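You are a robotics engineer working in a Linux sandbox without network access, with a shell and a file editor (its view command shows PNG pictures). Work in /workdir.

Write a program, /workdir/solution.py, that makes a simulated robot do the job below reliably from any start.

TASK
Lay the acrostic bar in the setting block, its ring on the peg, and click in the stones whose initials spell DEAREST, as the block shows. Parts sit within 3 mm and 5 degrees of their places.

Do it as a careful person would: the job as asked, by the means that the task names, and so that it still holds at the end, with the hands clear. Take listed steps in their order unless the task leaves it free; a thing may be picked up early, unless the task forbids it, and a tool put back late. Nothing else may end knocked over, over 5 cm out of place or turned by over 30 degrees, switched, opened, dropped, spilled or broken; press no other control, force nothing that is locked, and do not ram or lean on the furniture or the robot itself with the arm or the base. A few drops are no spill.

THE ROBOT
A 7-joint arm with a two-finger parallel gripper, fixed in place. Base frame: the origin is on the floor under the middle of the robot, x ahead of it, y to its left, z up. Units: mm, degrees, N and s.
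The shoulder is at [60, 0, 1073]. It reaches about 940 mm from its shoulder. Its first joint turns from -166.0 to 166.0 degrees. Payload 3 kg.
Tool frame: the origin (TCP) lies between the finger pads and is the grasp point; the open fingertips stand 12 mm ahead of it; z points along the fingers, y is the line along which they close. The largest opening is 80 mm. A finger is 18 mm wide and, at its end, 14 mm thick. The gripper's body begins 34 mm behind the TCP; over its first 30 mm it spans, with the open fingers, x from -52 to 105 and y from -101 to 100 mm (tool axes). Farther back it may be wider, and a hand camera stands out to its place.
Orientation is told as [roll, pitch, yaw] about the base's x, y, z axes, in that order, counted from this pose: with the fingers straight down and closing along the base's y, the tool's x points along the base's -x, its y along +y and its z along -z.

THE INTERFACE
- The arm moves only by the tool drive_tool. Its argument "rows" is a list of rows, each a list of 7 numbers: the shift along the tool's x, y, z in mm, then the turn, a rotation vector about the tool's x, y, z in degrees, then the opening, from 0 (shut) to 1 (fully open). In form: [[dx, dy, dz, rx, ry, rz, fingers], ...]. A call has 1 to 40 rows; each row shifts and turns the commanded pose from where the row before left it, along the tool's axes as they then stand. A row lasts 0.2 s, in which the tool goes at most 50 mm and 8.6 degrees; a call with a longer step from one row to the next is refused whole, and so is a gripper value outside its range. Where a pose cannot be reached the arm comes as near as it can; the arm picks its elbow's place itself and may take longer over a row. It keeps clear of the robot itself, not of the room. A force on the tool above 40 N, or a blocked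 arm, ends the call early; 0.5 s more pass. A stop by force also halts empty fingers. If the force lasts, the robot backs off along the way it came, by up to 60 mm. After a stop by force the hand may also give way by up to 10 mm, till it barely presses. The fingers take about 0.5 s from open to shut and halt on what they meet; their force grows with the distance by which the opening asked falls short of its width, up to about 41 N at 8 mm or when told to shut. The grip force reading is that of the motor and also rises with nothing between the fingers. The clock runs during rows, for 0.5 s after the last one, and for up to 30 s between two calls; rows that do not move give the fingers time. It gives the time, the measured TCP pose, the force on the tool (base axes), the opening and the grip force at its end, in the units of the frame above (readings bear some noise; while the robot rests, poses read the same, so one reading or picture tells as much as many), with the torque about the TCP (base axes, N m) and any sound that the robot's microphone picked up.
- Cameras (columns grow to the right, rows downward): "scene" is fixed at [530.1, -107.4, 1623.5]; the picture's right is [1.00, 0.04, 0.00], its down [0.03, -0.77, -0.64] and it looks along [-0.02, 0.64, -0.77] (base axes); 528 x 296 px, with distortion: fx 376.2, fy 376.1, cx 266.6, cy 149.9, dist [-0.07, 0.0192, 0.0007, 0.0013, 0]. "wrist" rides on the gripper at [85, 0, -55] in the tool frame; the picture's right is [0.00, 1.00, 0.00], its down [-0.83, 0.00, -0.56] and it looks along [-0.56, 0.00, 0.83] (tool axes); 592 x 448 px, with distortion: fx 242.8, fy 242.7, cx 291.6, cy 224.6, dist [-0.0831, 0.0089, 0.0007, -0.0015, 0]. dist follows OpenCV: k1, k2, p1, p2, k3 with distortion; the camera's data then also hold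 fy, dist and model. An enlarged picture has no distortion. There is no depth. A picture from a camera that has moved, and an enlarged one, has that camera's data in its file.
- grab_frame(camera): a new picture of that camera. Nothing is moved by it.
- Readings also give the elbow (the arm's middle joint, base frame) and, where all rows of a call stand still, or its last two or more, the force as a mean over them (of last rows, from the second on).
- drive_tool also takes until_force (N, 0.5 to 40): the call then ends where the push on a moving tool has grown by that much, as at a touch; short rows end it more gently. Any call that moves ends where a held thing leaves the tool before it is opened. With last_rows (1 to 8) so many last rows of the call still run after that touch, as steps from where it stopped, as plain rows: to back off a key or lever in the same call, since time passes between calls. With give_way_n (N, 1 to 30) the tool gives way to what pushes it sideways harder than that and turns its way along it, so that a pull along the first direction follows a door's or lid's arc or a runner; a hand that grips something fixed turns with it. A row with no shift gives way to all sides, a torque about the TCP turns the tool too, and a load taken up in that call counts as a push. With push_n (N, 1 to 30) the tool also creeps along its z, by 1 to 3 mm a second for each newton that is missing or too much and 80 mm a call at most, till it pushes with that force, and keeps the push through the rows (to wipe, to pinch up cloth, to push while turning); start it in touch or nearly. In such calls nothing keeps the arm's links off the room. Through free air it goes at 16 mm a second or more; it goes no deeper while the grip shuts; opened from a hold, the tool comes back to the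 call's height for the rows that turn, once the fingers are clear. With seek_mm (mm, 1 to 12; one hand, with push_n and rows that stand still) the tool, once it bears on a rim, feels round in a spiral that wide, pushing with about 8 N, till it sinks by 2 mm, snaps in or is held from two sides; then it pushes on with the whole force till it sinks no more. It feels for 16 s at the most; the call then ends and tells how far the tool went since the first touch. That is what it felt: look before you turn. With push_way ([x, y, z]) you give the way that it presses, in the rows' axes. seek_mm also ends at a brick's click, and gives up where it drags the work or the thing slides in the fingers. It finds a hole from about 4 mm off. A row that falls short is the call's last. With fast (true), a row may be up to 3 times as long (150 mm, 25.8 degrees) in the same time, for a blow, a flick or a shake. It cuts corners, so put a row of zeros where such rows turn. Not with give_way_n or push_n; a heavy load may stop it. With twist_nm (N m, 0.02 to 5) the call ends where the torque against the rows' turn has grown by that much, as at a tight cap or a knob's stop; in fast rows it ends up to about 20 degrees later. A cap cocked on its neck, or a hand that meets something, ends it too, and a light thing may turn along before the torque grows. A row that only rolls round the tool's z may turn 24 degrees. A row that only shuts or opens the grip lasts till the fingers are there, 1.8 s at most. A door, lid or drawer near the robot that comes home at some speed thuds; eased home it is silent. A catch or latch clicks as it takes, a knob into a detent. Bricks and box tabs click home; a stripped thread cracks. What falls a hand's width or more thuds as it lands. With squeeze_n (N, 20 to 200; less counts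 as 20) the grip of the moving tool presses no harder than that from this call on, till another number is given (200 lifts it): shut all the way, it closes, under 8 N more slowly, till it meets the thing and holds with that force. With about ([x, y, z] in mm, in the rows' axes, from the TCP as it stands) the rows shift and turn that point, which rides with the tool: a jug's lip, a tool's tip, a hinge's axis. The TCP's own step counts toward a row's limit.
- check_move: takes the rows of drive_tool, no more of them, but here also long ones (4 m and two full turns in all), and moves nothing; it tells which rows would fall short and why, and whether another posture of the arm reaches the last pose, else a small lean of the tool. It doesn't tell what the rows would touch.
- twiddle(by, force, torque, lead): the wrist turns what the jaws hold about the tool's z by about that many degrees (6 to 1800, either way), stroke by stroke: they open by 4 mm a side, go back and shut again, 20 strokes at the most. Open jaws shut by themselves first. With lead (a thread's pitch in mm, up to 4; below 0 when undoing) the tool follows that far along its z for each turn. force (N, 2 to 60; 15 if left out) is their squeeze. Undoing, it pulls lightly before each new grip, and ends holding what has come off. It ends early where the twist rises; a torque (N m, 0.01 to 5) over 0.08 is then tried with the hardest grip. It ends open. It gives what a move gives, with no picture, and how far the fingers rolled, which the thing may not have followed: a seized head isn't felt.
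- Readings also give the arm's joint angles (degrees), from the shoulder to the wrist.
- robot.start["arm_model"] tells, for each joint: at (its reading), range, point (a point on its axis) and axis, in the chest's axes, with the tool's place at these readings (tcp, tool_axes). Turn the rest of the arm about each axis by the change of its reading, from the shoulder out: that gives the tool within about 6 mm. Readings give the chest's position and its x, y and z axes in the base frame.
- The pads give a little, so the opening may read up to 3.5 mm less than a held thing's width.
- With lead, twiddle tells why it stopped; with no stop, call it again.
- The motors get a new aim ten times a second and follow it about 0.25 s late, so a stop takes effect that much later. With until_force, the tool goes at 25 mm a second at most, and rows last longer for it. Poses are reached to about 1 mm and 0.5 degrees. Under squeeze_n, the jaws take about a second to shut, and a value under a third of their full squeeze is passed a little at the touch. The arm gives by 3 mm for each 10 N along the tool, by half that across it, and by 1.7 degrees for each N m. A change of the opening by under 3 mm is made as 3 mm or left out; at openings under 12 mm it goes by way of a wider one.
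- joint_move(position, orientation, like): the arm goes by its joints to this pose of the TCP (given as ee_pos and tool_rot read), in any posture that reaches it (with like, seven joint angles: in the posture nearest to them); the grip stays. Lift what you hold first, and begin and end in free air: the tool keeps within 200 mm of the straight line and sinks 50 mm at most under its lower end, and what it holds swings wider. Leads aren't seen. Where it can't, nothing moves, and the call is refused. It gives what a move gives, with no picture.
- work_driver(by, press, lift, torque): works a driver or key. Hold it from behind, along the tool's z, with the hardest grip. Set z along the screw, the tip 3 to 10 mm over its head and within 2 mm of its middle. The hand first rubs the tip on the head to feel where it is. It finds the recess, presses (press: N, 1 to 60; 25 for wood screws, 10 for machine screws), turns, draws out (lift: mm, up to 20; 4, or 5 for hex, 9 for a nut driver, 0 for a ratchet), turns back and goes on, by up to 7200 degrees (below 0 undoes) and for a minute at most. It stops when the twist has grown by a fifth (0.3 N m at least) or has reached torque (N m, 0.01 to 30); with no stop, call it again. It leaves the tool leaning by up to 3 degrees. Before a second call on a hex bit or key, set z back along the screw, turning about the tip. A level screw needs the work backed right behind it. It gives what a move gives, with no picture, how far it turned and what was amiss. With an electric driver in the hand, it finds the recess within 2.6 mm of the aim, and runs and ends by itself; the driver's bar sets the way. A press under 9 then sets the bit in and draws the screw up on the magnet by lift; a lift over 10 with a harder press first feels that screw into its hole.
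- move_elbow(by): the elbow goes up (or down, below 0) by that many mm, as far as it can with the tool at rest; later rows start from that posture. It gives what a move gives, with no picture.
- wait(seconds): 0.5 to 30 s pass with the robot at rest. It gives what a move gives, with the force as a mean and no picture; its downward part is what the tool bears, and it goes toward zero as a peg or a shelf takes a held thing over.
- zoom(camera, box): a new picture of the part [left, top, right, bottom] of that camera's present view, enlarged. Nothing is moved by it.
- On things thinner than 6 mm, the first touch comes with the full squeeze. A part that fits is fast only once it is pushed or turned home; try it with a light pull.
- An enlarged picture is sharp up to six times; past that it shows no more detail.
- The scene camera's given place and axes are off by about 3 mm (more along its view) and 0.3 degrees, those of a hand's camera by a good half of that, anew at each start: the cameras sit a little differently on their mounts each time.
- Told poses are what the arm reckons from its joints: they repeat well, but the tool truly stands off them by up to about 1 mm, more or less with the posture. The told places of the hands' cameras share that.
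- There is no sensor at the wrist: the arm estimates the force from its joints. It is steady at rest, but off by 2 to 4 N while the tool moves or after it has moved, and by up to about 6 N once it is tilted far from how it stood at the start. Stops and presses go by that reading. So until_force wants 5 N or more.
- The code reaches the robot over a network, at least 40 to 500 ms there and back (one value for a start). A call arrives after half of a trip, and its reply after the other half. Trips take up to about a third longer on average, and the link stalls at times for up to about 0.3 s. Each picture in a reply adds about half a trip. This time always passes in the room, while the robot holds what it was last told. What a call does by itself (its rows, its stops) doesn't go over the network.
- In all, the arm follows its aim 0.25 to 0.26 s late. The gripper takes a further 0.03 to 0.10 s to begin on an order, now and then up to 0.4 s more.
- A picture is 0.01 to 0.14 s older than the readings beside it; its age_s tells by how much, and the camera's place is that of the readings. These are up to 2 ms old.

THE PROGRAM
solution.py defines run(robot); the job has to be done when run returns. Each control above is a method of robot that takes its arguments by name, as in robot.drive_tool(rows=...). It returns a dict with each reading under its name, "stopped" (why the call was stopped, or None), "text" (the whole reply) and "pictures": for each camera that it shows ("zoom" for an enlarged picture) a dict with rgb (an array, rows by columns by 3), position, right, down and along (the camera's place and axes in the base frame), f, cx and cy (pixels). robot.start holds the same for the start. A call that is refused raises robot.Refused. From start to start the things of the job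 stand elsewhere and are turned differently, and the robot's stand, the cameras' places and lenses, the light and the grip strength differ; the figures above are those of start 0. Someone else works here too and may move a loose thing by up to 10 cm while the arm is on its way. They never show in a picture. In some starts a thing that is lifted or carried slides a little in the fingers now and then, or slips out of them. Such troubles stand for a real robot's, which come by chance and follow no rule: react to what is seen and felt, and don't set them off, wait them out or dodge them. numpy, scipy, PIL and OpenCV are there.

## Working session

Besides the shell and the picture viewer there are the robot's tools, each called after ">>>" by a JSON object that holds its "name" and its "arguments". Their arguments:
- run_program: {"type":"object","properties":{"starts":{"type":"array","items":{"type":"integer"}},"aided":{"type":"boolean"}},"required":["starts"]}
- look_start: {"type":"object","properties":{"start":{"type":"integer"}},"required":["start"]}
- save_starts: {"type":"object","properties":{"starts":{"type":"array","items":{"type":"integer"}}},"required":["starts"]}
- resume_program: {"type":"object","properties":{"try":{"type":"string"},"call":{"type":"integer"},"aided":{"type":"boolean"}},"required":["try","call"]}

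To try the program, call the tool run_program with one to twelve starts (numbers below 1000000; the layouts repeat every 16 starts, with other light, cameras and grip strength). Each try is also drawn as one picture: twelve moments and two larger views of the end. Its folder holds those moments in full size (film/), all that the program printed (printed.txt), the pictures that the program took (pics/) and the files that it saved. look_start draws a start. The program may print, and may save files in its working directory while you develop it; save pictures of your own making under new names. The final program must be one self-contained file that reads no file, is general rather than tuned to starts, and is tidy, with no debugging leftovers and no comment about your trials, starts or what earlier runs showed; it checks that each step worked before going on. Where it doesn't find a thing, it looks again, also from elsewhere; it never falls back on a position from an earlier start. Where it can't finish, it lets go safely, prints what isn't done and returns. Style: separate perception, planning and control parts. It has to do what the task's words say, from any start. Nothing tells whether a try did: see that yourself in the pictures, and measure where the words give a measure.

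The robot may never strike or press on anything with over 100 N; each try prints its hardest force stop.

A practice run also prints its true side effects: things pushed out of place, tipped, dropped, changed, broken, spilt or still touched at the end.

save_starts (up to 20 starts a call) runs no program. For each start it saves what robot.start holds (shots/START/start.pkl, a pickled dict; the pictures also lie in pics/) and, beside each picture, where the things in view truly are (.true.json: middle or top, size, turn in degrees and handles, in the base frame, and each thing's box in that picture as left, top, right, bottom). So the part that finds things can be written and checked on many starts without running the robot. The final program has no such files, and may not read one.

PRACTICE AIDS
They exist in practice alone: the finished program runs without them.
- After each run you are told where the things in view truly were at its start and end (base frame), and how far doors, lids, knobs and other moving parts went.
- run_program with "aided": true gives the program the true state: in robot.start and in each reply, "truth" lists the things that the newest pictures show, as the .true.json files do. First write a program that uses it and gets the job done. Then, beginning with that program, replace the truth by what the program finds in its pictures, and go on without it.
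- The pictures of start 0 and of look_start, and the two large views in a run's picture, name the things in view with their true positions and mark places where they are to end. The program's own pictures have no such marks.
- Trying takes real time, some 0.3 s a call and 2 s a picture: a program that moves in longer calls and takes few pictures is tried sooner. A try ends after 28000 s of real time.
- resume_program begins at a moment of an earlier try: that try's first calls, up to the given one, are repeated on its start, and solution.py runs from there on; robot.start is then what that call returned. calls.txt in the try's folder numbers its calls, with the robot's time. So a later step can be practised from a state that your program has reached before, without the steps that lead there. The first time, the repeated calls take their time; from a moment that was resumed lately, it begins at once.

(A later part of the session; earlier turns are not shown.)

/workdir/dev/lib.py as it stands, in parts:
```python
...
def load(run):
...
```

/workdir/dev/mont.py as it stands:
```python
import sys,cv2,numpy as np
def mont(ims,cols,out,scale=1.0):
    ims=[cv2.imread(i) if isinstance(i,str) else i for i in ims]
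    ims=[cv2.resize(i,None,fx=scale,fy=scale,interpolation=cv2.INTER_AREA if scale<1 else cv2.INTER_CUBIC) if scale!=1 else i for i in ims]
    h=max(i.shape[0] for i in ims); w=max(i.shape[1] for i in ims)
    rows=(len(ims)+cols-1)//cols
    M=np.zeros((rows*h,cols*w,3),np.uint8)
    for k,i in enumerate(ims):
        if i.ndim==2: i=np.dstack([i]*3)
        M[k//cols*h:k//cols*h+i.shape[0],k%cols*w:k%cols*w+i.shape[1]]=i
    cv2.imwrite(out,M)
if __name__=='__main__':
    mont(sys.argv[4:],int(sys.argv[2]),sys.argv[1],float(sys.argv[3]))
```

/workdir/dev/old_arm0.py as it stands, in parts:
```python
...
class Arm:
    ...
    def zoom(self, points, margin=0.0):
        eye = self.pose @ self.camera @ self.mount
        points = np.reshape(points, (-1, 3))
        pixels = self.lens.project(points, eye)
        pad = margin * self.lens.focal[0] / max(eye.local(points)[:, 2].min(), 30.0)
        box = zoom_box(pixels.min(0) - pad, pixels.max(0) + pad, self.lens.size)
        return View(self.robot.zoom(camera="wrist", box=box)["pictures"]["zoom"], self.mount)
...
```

View /workdir/runs/036_start324/film.png

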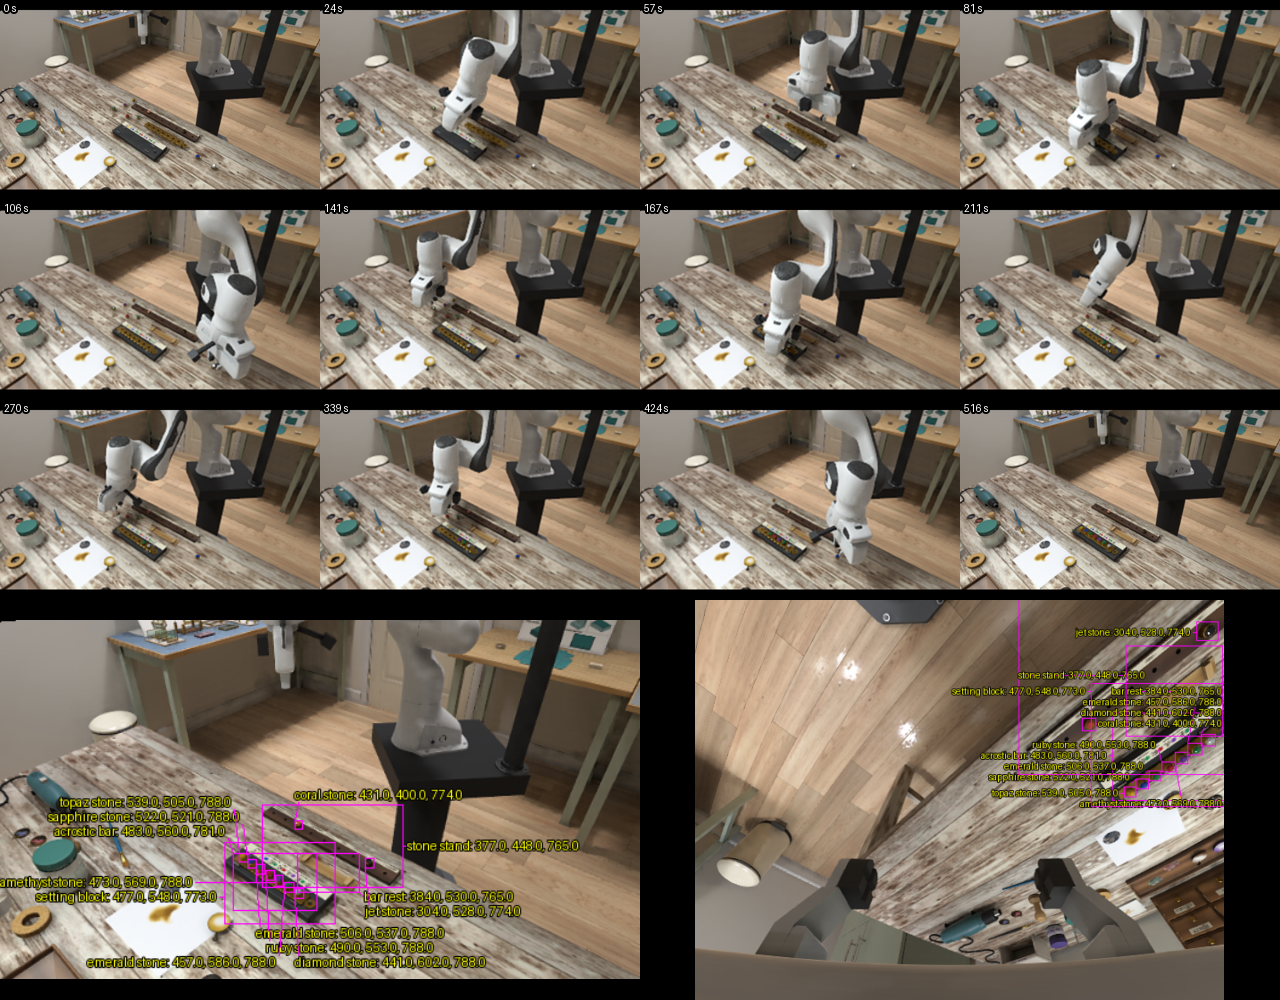

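```bash
cd /workdir/dev; python3 - <<'E'
import glob,cv2
from mont import mont
ims=[]
for n in range(320,332):
    f=sorted(glob.glob(f'/workdir/runs/036_start{n}/pics/*zoom.png'))[-1]
    im=cv2.imread(f); cv2.putText(im,str(n),(8,34),0,1.1,(255,255,255),3); ims.append(im)
import numpy as np
rows=[np.hstack([cv2.resize(i,(444,336),interpolation=cv2.INTER_AREA) for i in ims[k:k+3]]) for k in range(0,12,3)]
cv2.imwrite('/workdir/tmp/ends.png',np.vstack(rows))
E
md5sum /workdir/solution.py /workdir/tmp/final_v2.py; cat /workdir/runs/036_start3*/printed.txt | sort | cut -c1-60 | sed 's/row [0-9]*/row N/' | sort | uniq -c
```

```text
e0e40ab1615fe2cf3b14dfccca2d73ca  /workdir/solution.py
e0e40ab1615fe2cf3b14dfccca2d73ca  /workdir/tmp/final_v2.py
      4 Setback: stopped in row N: the held thing left the tool; th
      2 Setback: stopped in row N: the held thing left the tool; the
      2 Setback: the stone is not where it was
     12 The bar is laid and spells DEAREST.
```

View /workdir/tmp/ends.png

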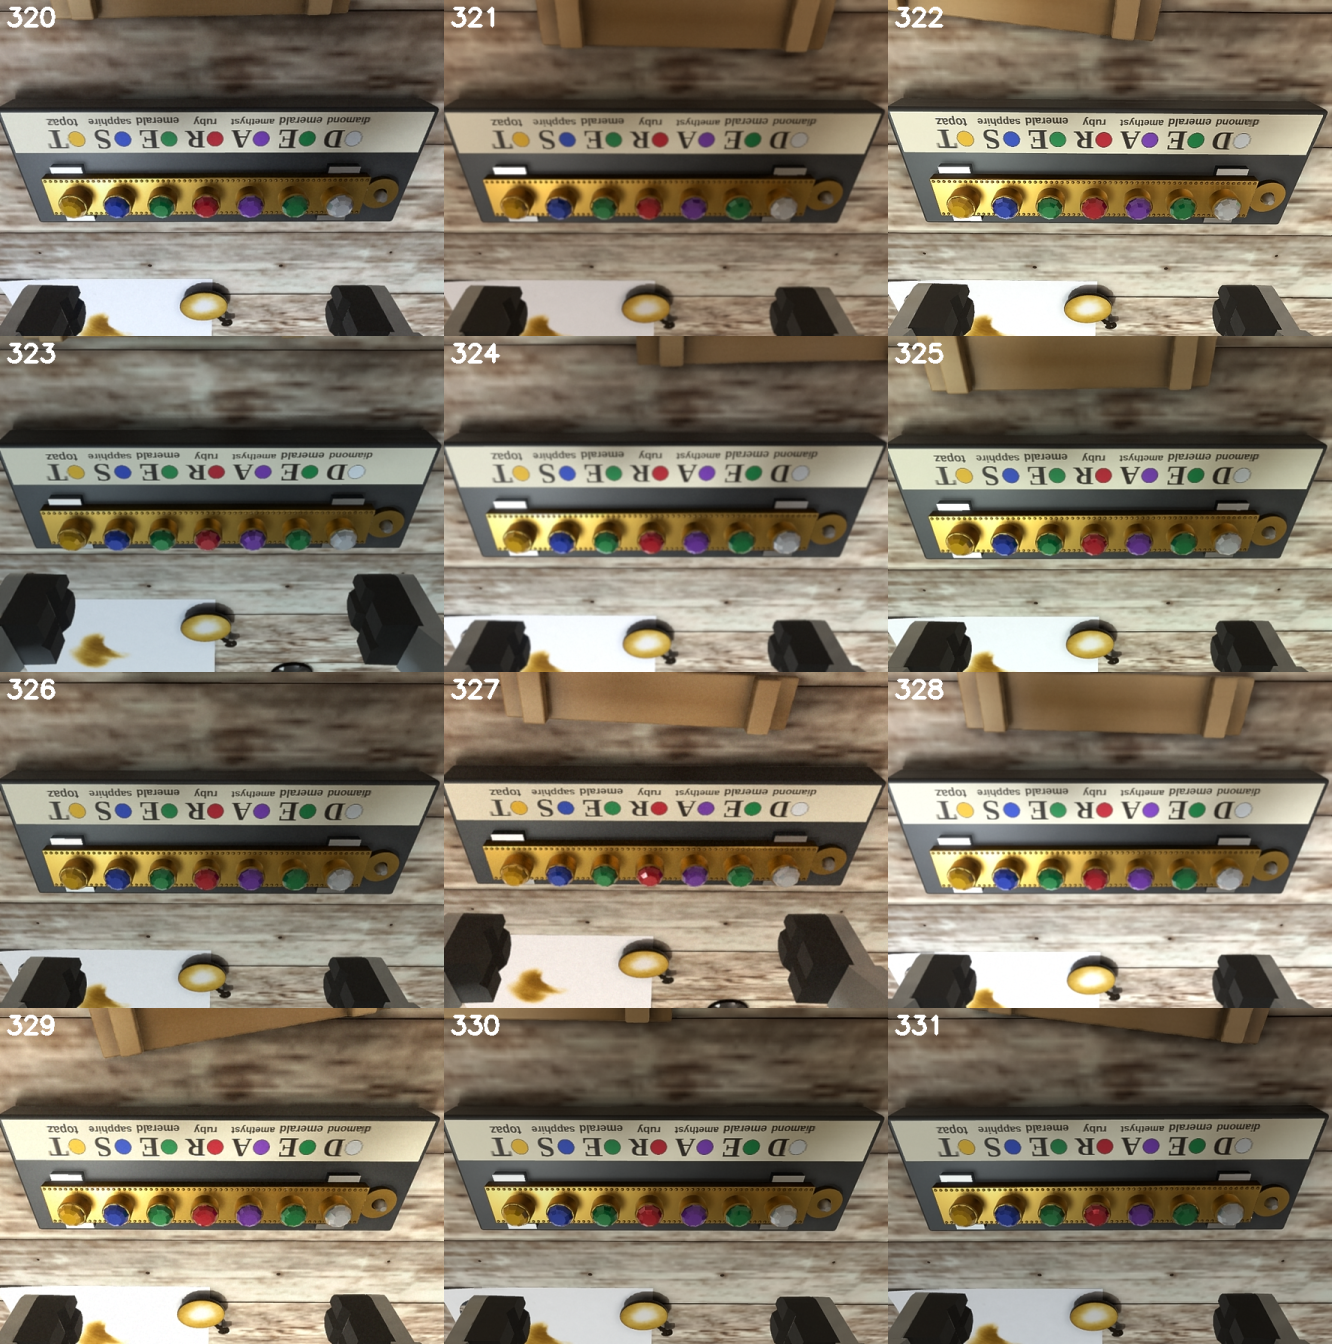

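>>> {"name": "run_program", "arguments": {"starts": [332,333,334,335]}}

```text
start 332: the program ran to its end; ended at 349 s after 205 calls; force stops 0; side effects: none; picture: runs/037_start332/film.png
truly, at the start (base frame, mm): acrostic bar middle [753.0, -154.0, 774.0], turned -88.0 degrees; sapphire stone middle [739.0, 112.0, 769.0], turned 48.0 degrees; emerald stone middle [789.0, -295.0, 769.0], turned 41.0 degrees; ruby stone middle [626.0, -149.0, 769.0], turned -178.0 degrees; topaz stone middle [819.0, 64.0, 769.0], turned -156.0 degrees; diamond stone middle [726.0, -340.0, 769.0], turned -123.0 degrees; emerald stone middle [776.0, 12.0, 769.0], turned 168.0 degrees; amethyst stone middle [651.0, -273.0, 769.0], turned -16.0 degrees
truly, at the end (base frame, mm): acrostic bar middle [838.0, -146.0, 781.0], turned -90.0 degrees; sapphire stone middle [838.0, -201.0, 788.0], turned 33.0 degrees; emerald stone middle [838.0, -109.0, 788.0], turned -6.0 degrees; ruby stone middle [838.0, -155.0, 788.0], turned -173.0 degrees; topaz stone middle [838.0, -224.0, 788.0], turned -153.0 degrees; diamond stone middle [838.0, -86.0, 788.0], turned -101.0 degrees; emerald stone middle [838.0, -178.0, 788.0], turned 167.0 degrees; amethyst stone middle [838.0, -132.0, 788.0], turned 92.0 degrees
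truly, parts that move: punch drawer slides from 0 (shut) to 135 (open) mm: 0 at the start, 0 to 0 on the way, 0 at the end; punch lever turns from -18 (shut) to 8 (open) degrees: -18 at the start, -18 to -18 on the way, -18 at the end; punch ram slides from -18 (shut) to 8 (open) mm: -17.6 at the start, -17.6 to -17.6 on the way, -17.6 at the end
The bar is laid and spells DEAREST.

start 333: the program ran to its end; ended at 407 s after 194 calls; force stops 0; side effects: none; picture: runs/037_start333/film.png
truly, at the start (base frame, mm): acrostic bar middle [418.0, 587.0, 774.0], turned -44.0 degrees; sapphire stone middle [354.0, 490.0, 769.0], turned 77.0 degrees; emerald stone middle [610.0, 398.0, 769.0], turned -44.0 degrees; ruby stone middle [423.0, 420.0, 769.0], turned -70.0 degrees; topaz stone middle [337.0, 711.0, 769.0], turned 107.0 degrees; diamond stone middle [262.0, 651.0, 769.0], turned 65.0 degrees; emerald stone middle [678.0, 429.0, 769.0], turned 78.0 degrees; amethyst stone middle [612.0, 458.0, 769.0], turned -147.0 degrees; jet stone middle [339.0, 563.0, 774.0], turned -45.0 degrees; stone stand middle [412.0, 483.0, 765.0], turned -45.0 degrees; coral stone middle [467.0, 436.0, 774.0], turned -45.0 degrees; bar rest middle [425.0, 580.0, 765.0], turned -44.0 degrees; setting block middle [513.0, 583.0, 773.0], turned -45.0 degrees
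truly, at the end (base frame, mm): acrostic bar middle [519.0, 595.0, 781.0], turned -45.0 degrees; sapphire stone middle [558.0, 556.0, 788.0], turned 10.0 degrees; emerald stone middle [542.0, 572.0, 788.0], turned -51.0 degrees; ruby stone middle [525.0, 588.0, 788.0], turned -134.0 degrees; topaz stone middle [574.0, 540.0, 788.0], turned 70.0 degrees; diamond stone middle [476.0, 637.0, 788.0], turned 43.0 degrees; emerald stone middle [493.0, 621.0, 788.0], turned 79.0 degrees; amethyst stone middle [509.0, 605.0, 788.0], turned -155.0 degrees; jet stone middle [339.0, 563.0, 774.0], turned -45.0 degrees; stone stand middle [412.0, 483.0, 765.0], turned -45.0 degrees; coral stone middle [467.0, 436.0, 774.0], turned -45.0 degrees; bar rest middle [425.0, 580.0, 765.0], turned -44.0 degrees; setting block middle [513.0, 583.0, 773.0], turned -45.0 degrees
truly, parts that move: punch drawer slides from 0 (shut) to 135 (open) mm: 0 at the start, 0 to 0 on the way, 0 at the end; punch lever turns from -18 (shut) to 8 (open) degrees: -18 at the start, -18 to -18 on the way, -18 at the end; punch ram slides from -18 (shut) to 8 (open) mm: -17.6 at the start, -17.6 to -17.6 on the way, -17.6 at the end
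The bar is laid and spells DEAREST.

start 334: the program ran to its end; ended at 385 s after 218 calls; force stops 0; side effects: none; picture: runs/037_start334/film.png
truly, at the start (base frame, mm): acrostic bar middle [482.0, 505.0, 774.0], turned -46.0 degrees; sapphire stone middle [603.0, 285.0, 769.0], turned 142.0 degrees; emerald stone middle [402.0, 428.0, 769.0], turned 141.0 degrees; ruby stone middle [676.0, 393.0, 769.0], turned 62.0 degrees; topaz stone middle [708.0, 315.0, 769.0], turned 68.0 degrees; diamond stone middle [702.0, 421.0, 769.0], turned 60.0 degrees; emerald stone middle [377.0, 607.0, 769.0], turned 135.0 degrees; amethyst stone middle [641.0, 328.0, 769.0], turned 18.0 degrees
truly, at the end (base frame, mm): acrostic bar middle [554.0, 559.0, 781.0], turned -45.0 degrees; sapphire stone middle [593.0, 520.0, 788.0], turned 145.0 degrees; emerald stone middle [528.0, 585.0, 788.0], turned 95.0 degrees; ruby stone middle [560.0, 553.0, 788.0], turned 66.0 degrees; topaz stone middle [610.0, 504.0, 788.0], turned 71.0 degrees; diamond stone middle [511.0, 601.0, 788.0], turned 34.0 degrees; emerald stone middle [577.0, 537.0, 788.0], turned 69.0 degrees; amethyst stone middle [544.0, 569.0, 788.0], turned 22.0 degrees
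truly, parts that move: punch drawer slides from 0 (shut) to 135 (open) mm: 0 at the start, 0 to 0 on the way, 0 at the end; punch lever turns from -18 (shut) to 8 (open) degrees: -18 at the start, -18 to -18 on the way, -18 at the end; punch ram slides from -18 (shut) to 8 (open) mm: -17.6 at the start, -17.6 to -17.6 on the way, -17.6 at the end
Setback: the fingers did not get the stone
The bar is laid and spells DEAREST.

start 335: the program ran to its end; ended at 536 s after 266 calls; force stops 0; side effects: none; picture: runs/037_start335/film.png
truly, at the start (base frame, mm): acrostic bar middle [497.0, 502.0, 774.0], turned -47.0 degrees; sapphire stone middle [562.0, 390.0, 768.0], turned -89.0 degrees; emerald stone middle [343.0, 637.0, 769.0], turned 171.0 degrees; ruby stone middle [367.0, 593.0, 769.0], turned -50.0 degrees; topaz stone middle [636.0, 401.0, 769.0], turned 66.0 degrees; diamond stone middle [287.0, 694.0, 769.0], turned -39.0 degrees; emerald stone middle [599.0, 312.0, 769.0], turned 159.0 degrees; amethyst stone middle [474.0, 352.0, 769.0], turned 45.0 degrees; jet stone middle [375.0, 528.0, 774.0], turned -45.0 degrees; stone stand middle [448.0, 448.0, 765.0], turned -45.0 degrees; coral stone middle [502.0, 400.0, 774.0], turned -45.0 degrees; bar rest middle [503.0, 496.0, 765.0], turned -47.0 degrees
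truly, at the end (base frame, mm): acrostic bar middle [554.0, 559.0, 781.0], turned -45.0 degrees; sapphire stone middle [593.0, 520.0, 788.0], turned -61.0 degrees; emerald stone middle [577.0, 537.0, 788.0], turned 136.0 degrees; ruby stone middle [561.0, 553.0, 788.0], turned -98.0 degrees; topaz stone middle [610.0, 504.0, 788.0], turned 70.0 degrees; diamond stone middle [512.0, 602.0, 788.0], turned 106.0 degrees; emerald stone middle [528.0, 585.0, 788.0], turned 114.0 degrees; amethyst stone middle [544.0, 569.0, 788.0], turned 7.0 degrees; jet stone middle [375.0, 528.0, 774.0], turned -45.0 degrees; stone stand middle [448.0, 448.0, 765.0], turned -45.0 degrees; coral stone middle [502.0, 400.0, 774.0], turned -45.0 degrees; bar rest middle [503.0, 496.0, 765.0], turned -47.0 degrees
truly, parts that move: punch drawer slides from 0 (shut) to 135 (open) mm: 0 at the start, 0 to 0 on the way, 0 at the end; punch lever turns from -18 (shut) to 8 (open) degrees: -18 at the start, -18 to -18 on the way, -18 at the end; punch ram slides from -18 (shut) to 8 (open) mm: -17.6 at the start, -17.6 to -17.6 on the way, -17.6 at the end
Setback: the stone is not where it was
Setback: stopped in row 12: the held thing left the tool; the commanded pose is now the measured one
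The bar is laid and spells DEAREST.
```

```bash
cd /workdir/runs/037_start334; ls; awk '{printf "%s:%s:%s ", $1,$2,substr($4,1,1)} END{print ""}' calls.txt | cut -c1-3000; python3 - <<'E'
import glob,json,cv2,numpy as np,os
fs=sorted(glob.glob('pics/*zoom.png')); ims=[]
for f in fs:
    n=int(os.path.basename(f)[:3]); j=json.load(open(f[:-4]+'.json'))
    if n>135 and len(ims)<24:
        im=cv2.resize(cv2.imread(f),(296,224),interpolation=cv2.INTER_AREA); cv2.putText(im,str(n),(5,22),0,0.7,(255,255,255),2); ims.append(im)
while len(ims)%4: ims.append(np.zeros_like(ims[0]))
cv2.imwrite('/workdir/tmp/m334.png',np.vstack([np.hstack(ims[k:k+4]) for k in range(0,len(ims),4)]))
E
```

```text
calls.txt
film
film.png
pics
printed.txt
solution.py
1:0.1:g 2:0.4:g 3:0.7:z 4:0.9:z 5:1.2:z 6:9.9:d 7:10.0:z 8:11.7:d 9:11.9:z 10:13.7:d 11:13.9:z 12:16.7:d 13:16.9:z 14:19.5:d 15:19.7:z 16:23.1:d 17:23.3:z 18:26.8:d 19:26.9:z 20:29.6:d 21:29.8:z 22:30.0:z 23:32.0:d 24:32.2:z 25:32.5:z 26:34.5:d 27:34.7:z 28:35.0:z 29:36.9:d 30:37.1:z 31:37.4:z 32:45.8:d 33:46.0:z 34:50.1:d 35:50.3:z 36:52.0:d 37:53.3:d 38:55.0:d 39:56.3:d 40:59.4:d 41:59.5:z 42:60.8:d 43:61.0:z 44:62.5:d 45:65.2:d 46:66.4:d 47:68.1:d 48:71.7:d 49:71.8:z 50:77.1:d 51:77.3:z 52:80.2:d 53:80.3:z 54:82.3:d 55:83.6:d 56:85.5:d 57:86.8:d 58:93.0:d 59:94.1:d 60:94.2:z 61:95.8:d 62:97.6:d 63:100.8:d 64:101.8:d 65:103.5:d 66:103.7:z 67:105.2:d 68:107.5:d 69:111.0:d 70:112.7:d 71:115.0:d 72:115.2:z 73:117.6:d 74:117.8:z 75:120.8:d 76:121.0:z 77:123.0:d 78:124.3:d 79:125.9:d 80:127.2:d 81:132.6:d 82:134.1:d 83:134.3:z 84:135.8:d 85:137.6:d 86:140.6:d 87:141.7:d 88:143.3:d 89:143.5:z 90:145.4:d 91:148.0:d 92:151.4:d 93:153.1:d 94:155.6:d 95:155.8:z 96:159.1:d 97:159.3:z 98:161.2:d 99:162.5:d 100:164.2:d 101:165.4:d 102:171.7:d 103:173.2:d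 104:173.3:z 105:174.9:d 106:176.6:d 107:179.5:d 108:180.8:d 109:182.5:d 110:182.7:z 111:185.1:d 112:185.3:z 113:188.8:d 114:189.0:z 115:191.0:d 116:192.2:d 117:194.1:d 118:195.4:d 119:200.6:d 120:202.1:d 121:202.3:z 122:203.8:d 123:205.6:d 124:208.7:d 125:209.8:d 126:211.4:d 127:211.6:z 128:213.3:d 129:215.4:d 130:219.4:d 131:221.1:d 132:224.6:d 133:224.8:z 134:226.7:d 135:228.0:d 136:229.7:d 137:231.0:d 138:232.3:d 139:236.0:d 140:236.2:z 141:241.7:d 142:241.9:z 143:244.1:d 144:244.3:z 145:246.1:d 146:246.3:z 147:250.2:d 148:250.4:z 149:257.3:d 150:257.5:z 151:259.6:d 152:260.9:d 153:262.8:d 154:264.1:d 155:268.7:d 156:270.3:d 157:271.6:d 158:273.1:d 159:274.4:d 160:276.1:d 161:278.4:d 162:278.8:z 163:281.8:d 164:281.9:z 165:284.1:d 166:285.4:d 167:287.1:d 168:288.4:d 169:293.6:d 170:295.1:d 171:295.2:z 172:296.8:d 173:299.1:d 174:302.1:d 175:303.4:d 176:305.0:d 177:305.2:z 178:307.9:d 179:308.2:z 180:311.9:d 181:312.1:z 182:314.0:d 183:315.3:d 184:317.2:d 185:318.4:d 186:324.9:d 187:326.2:d 188:326.4:z 189:327.9:d 190:330.2:d 191:333.1:d 192:334.2:d 193:335.9:d 194:336.0:z 195:337.6:d 196:340.4:d 197:344.6:d 198:346.2:d 199:348.6:d 200:348.8:z 201:352.5:d 202:352.6:z 203:354.6:d 204:355.9:d 205:357.5:d 206:358.8:d 207:364.3:d 208:365.7:d 209:365.9:z 210:367.4:d 211:369.8:d 212:372.8:d 213:374.1:d 214:375.8:d 215:376.0:z 216:380.5:d 217:380.6:z 218:385.1:d 
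```

View /workdir/tmp/m334.png

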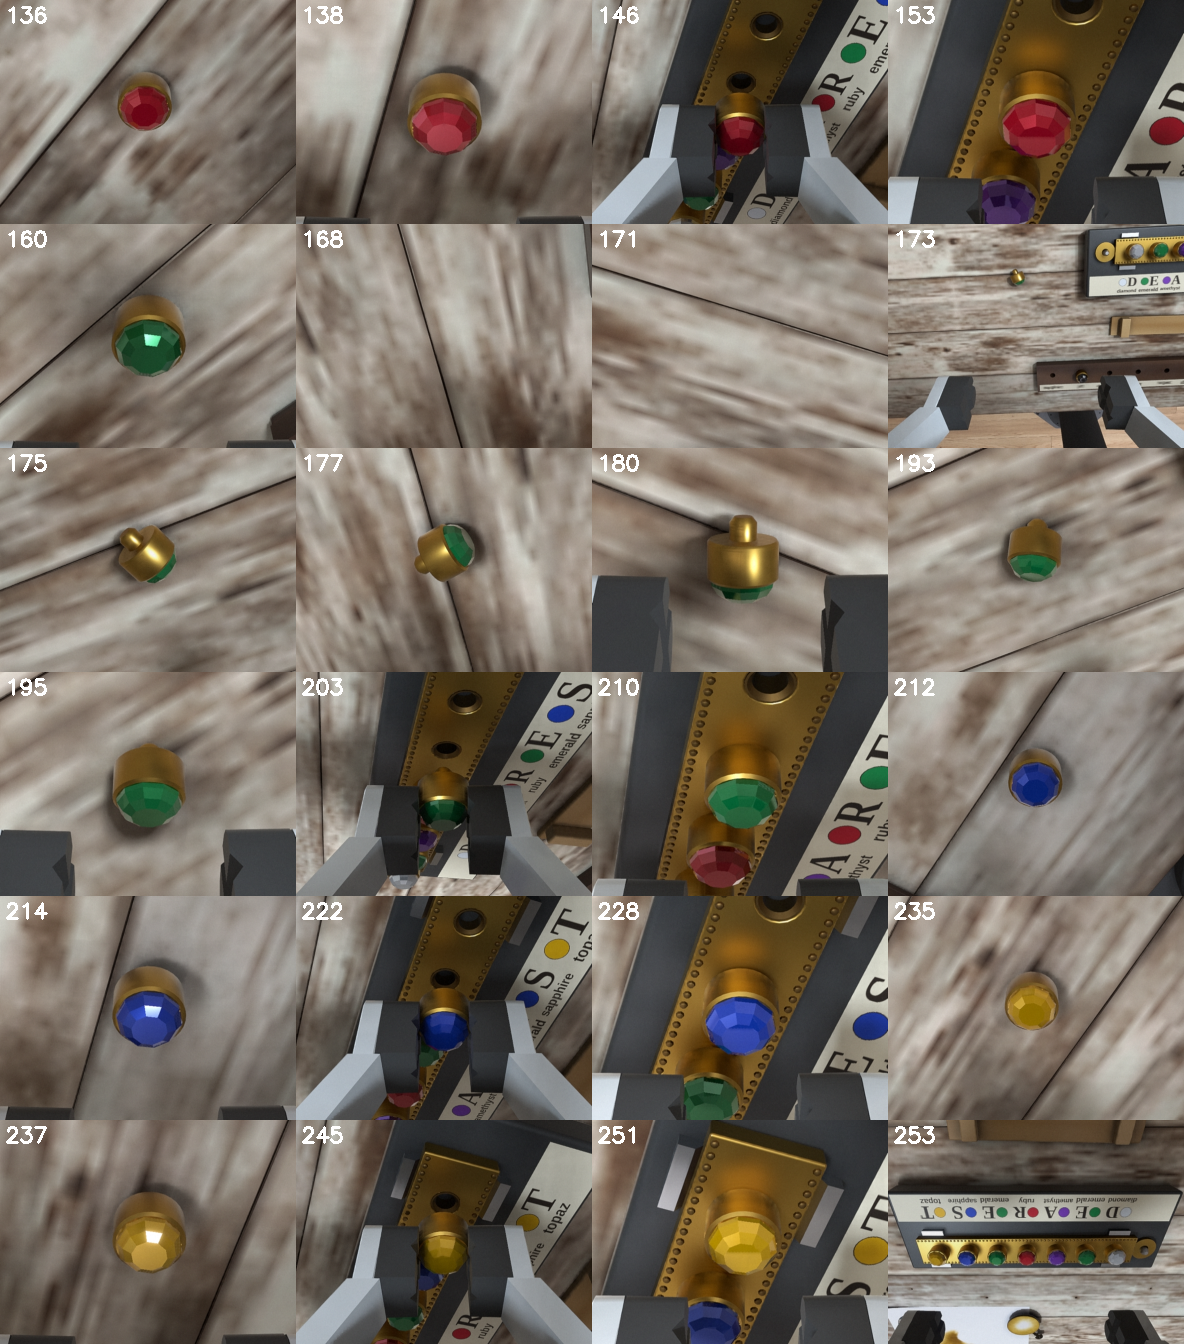

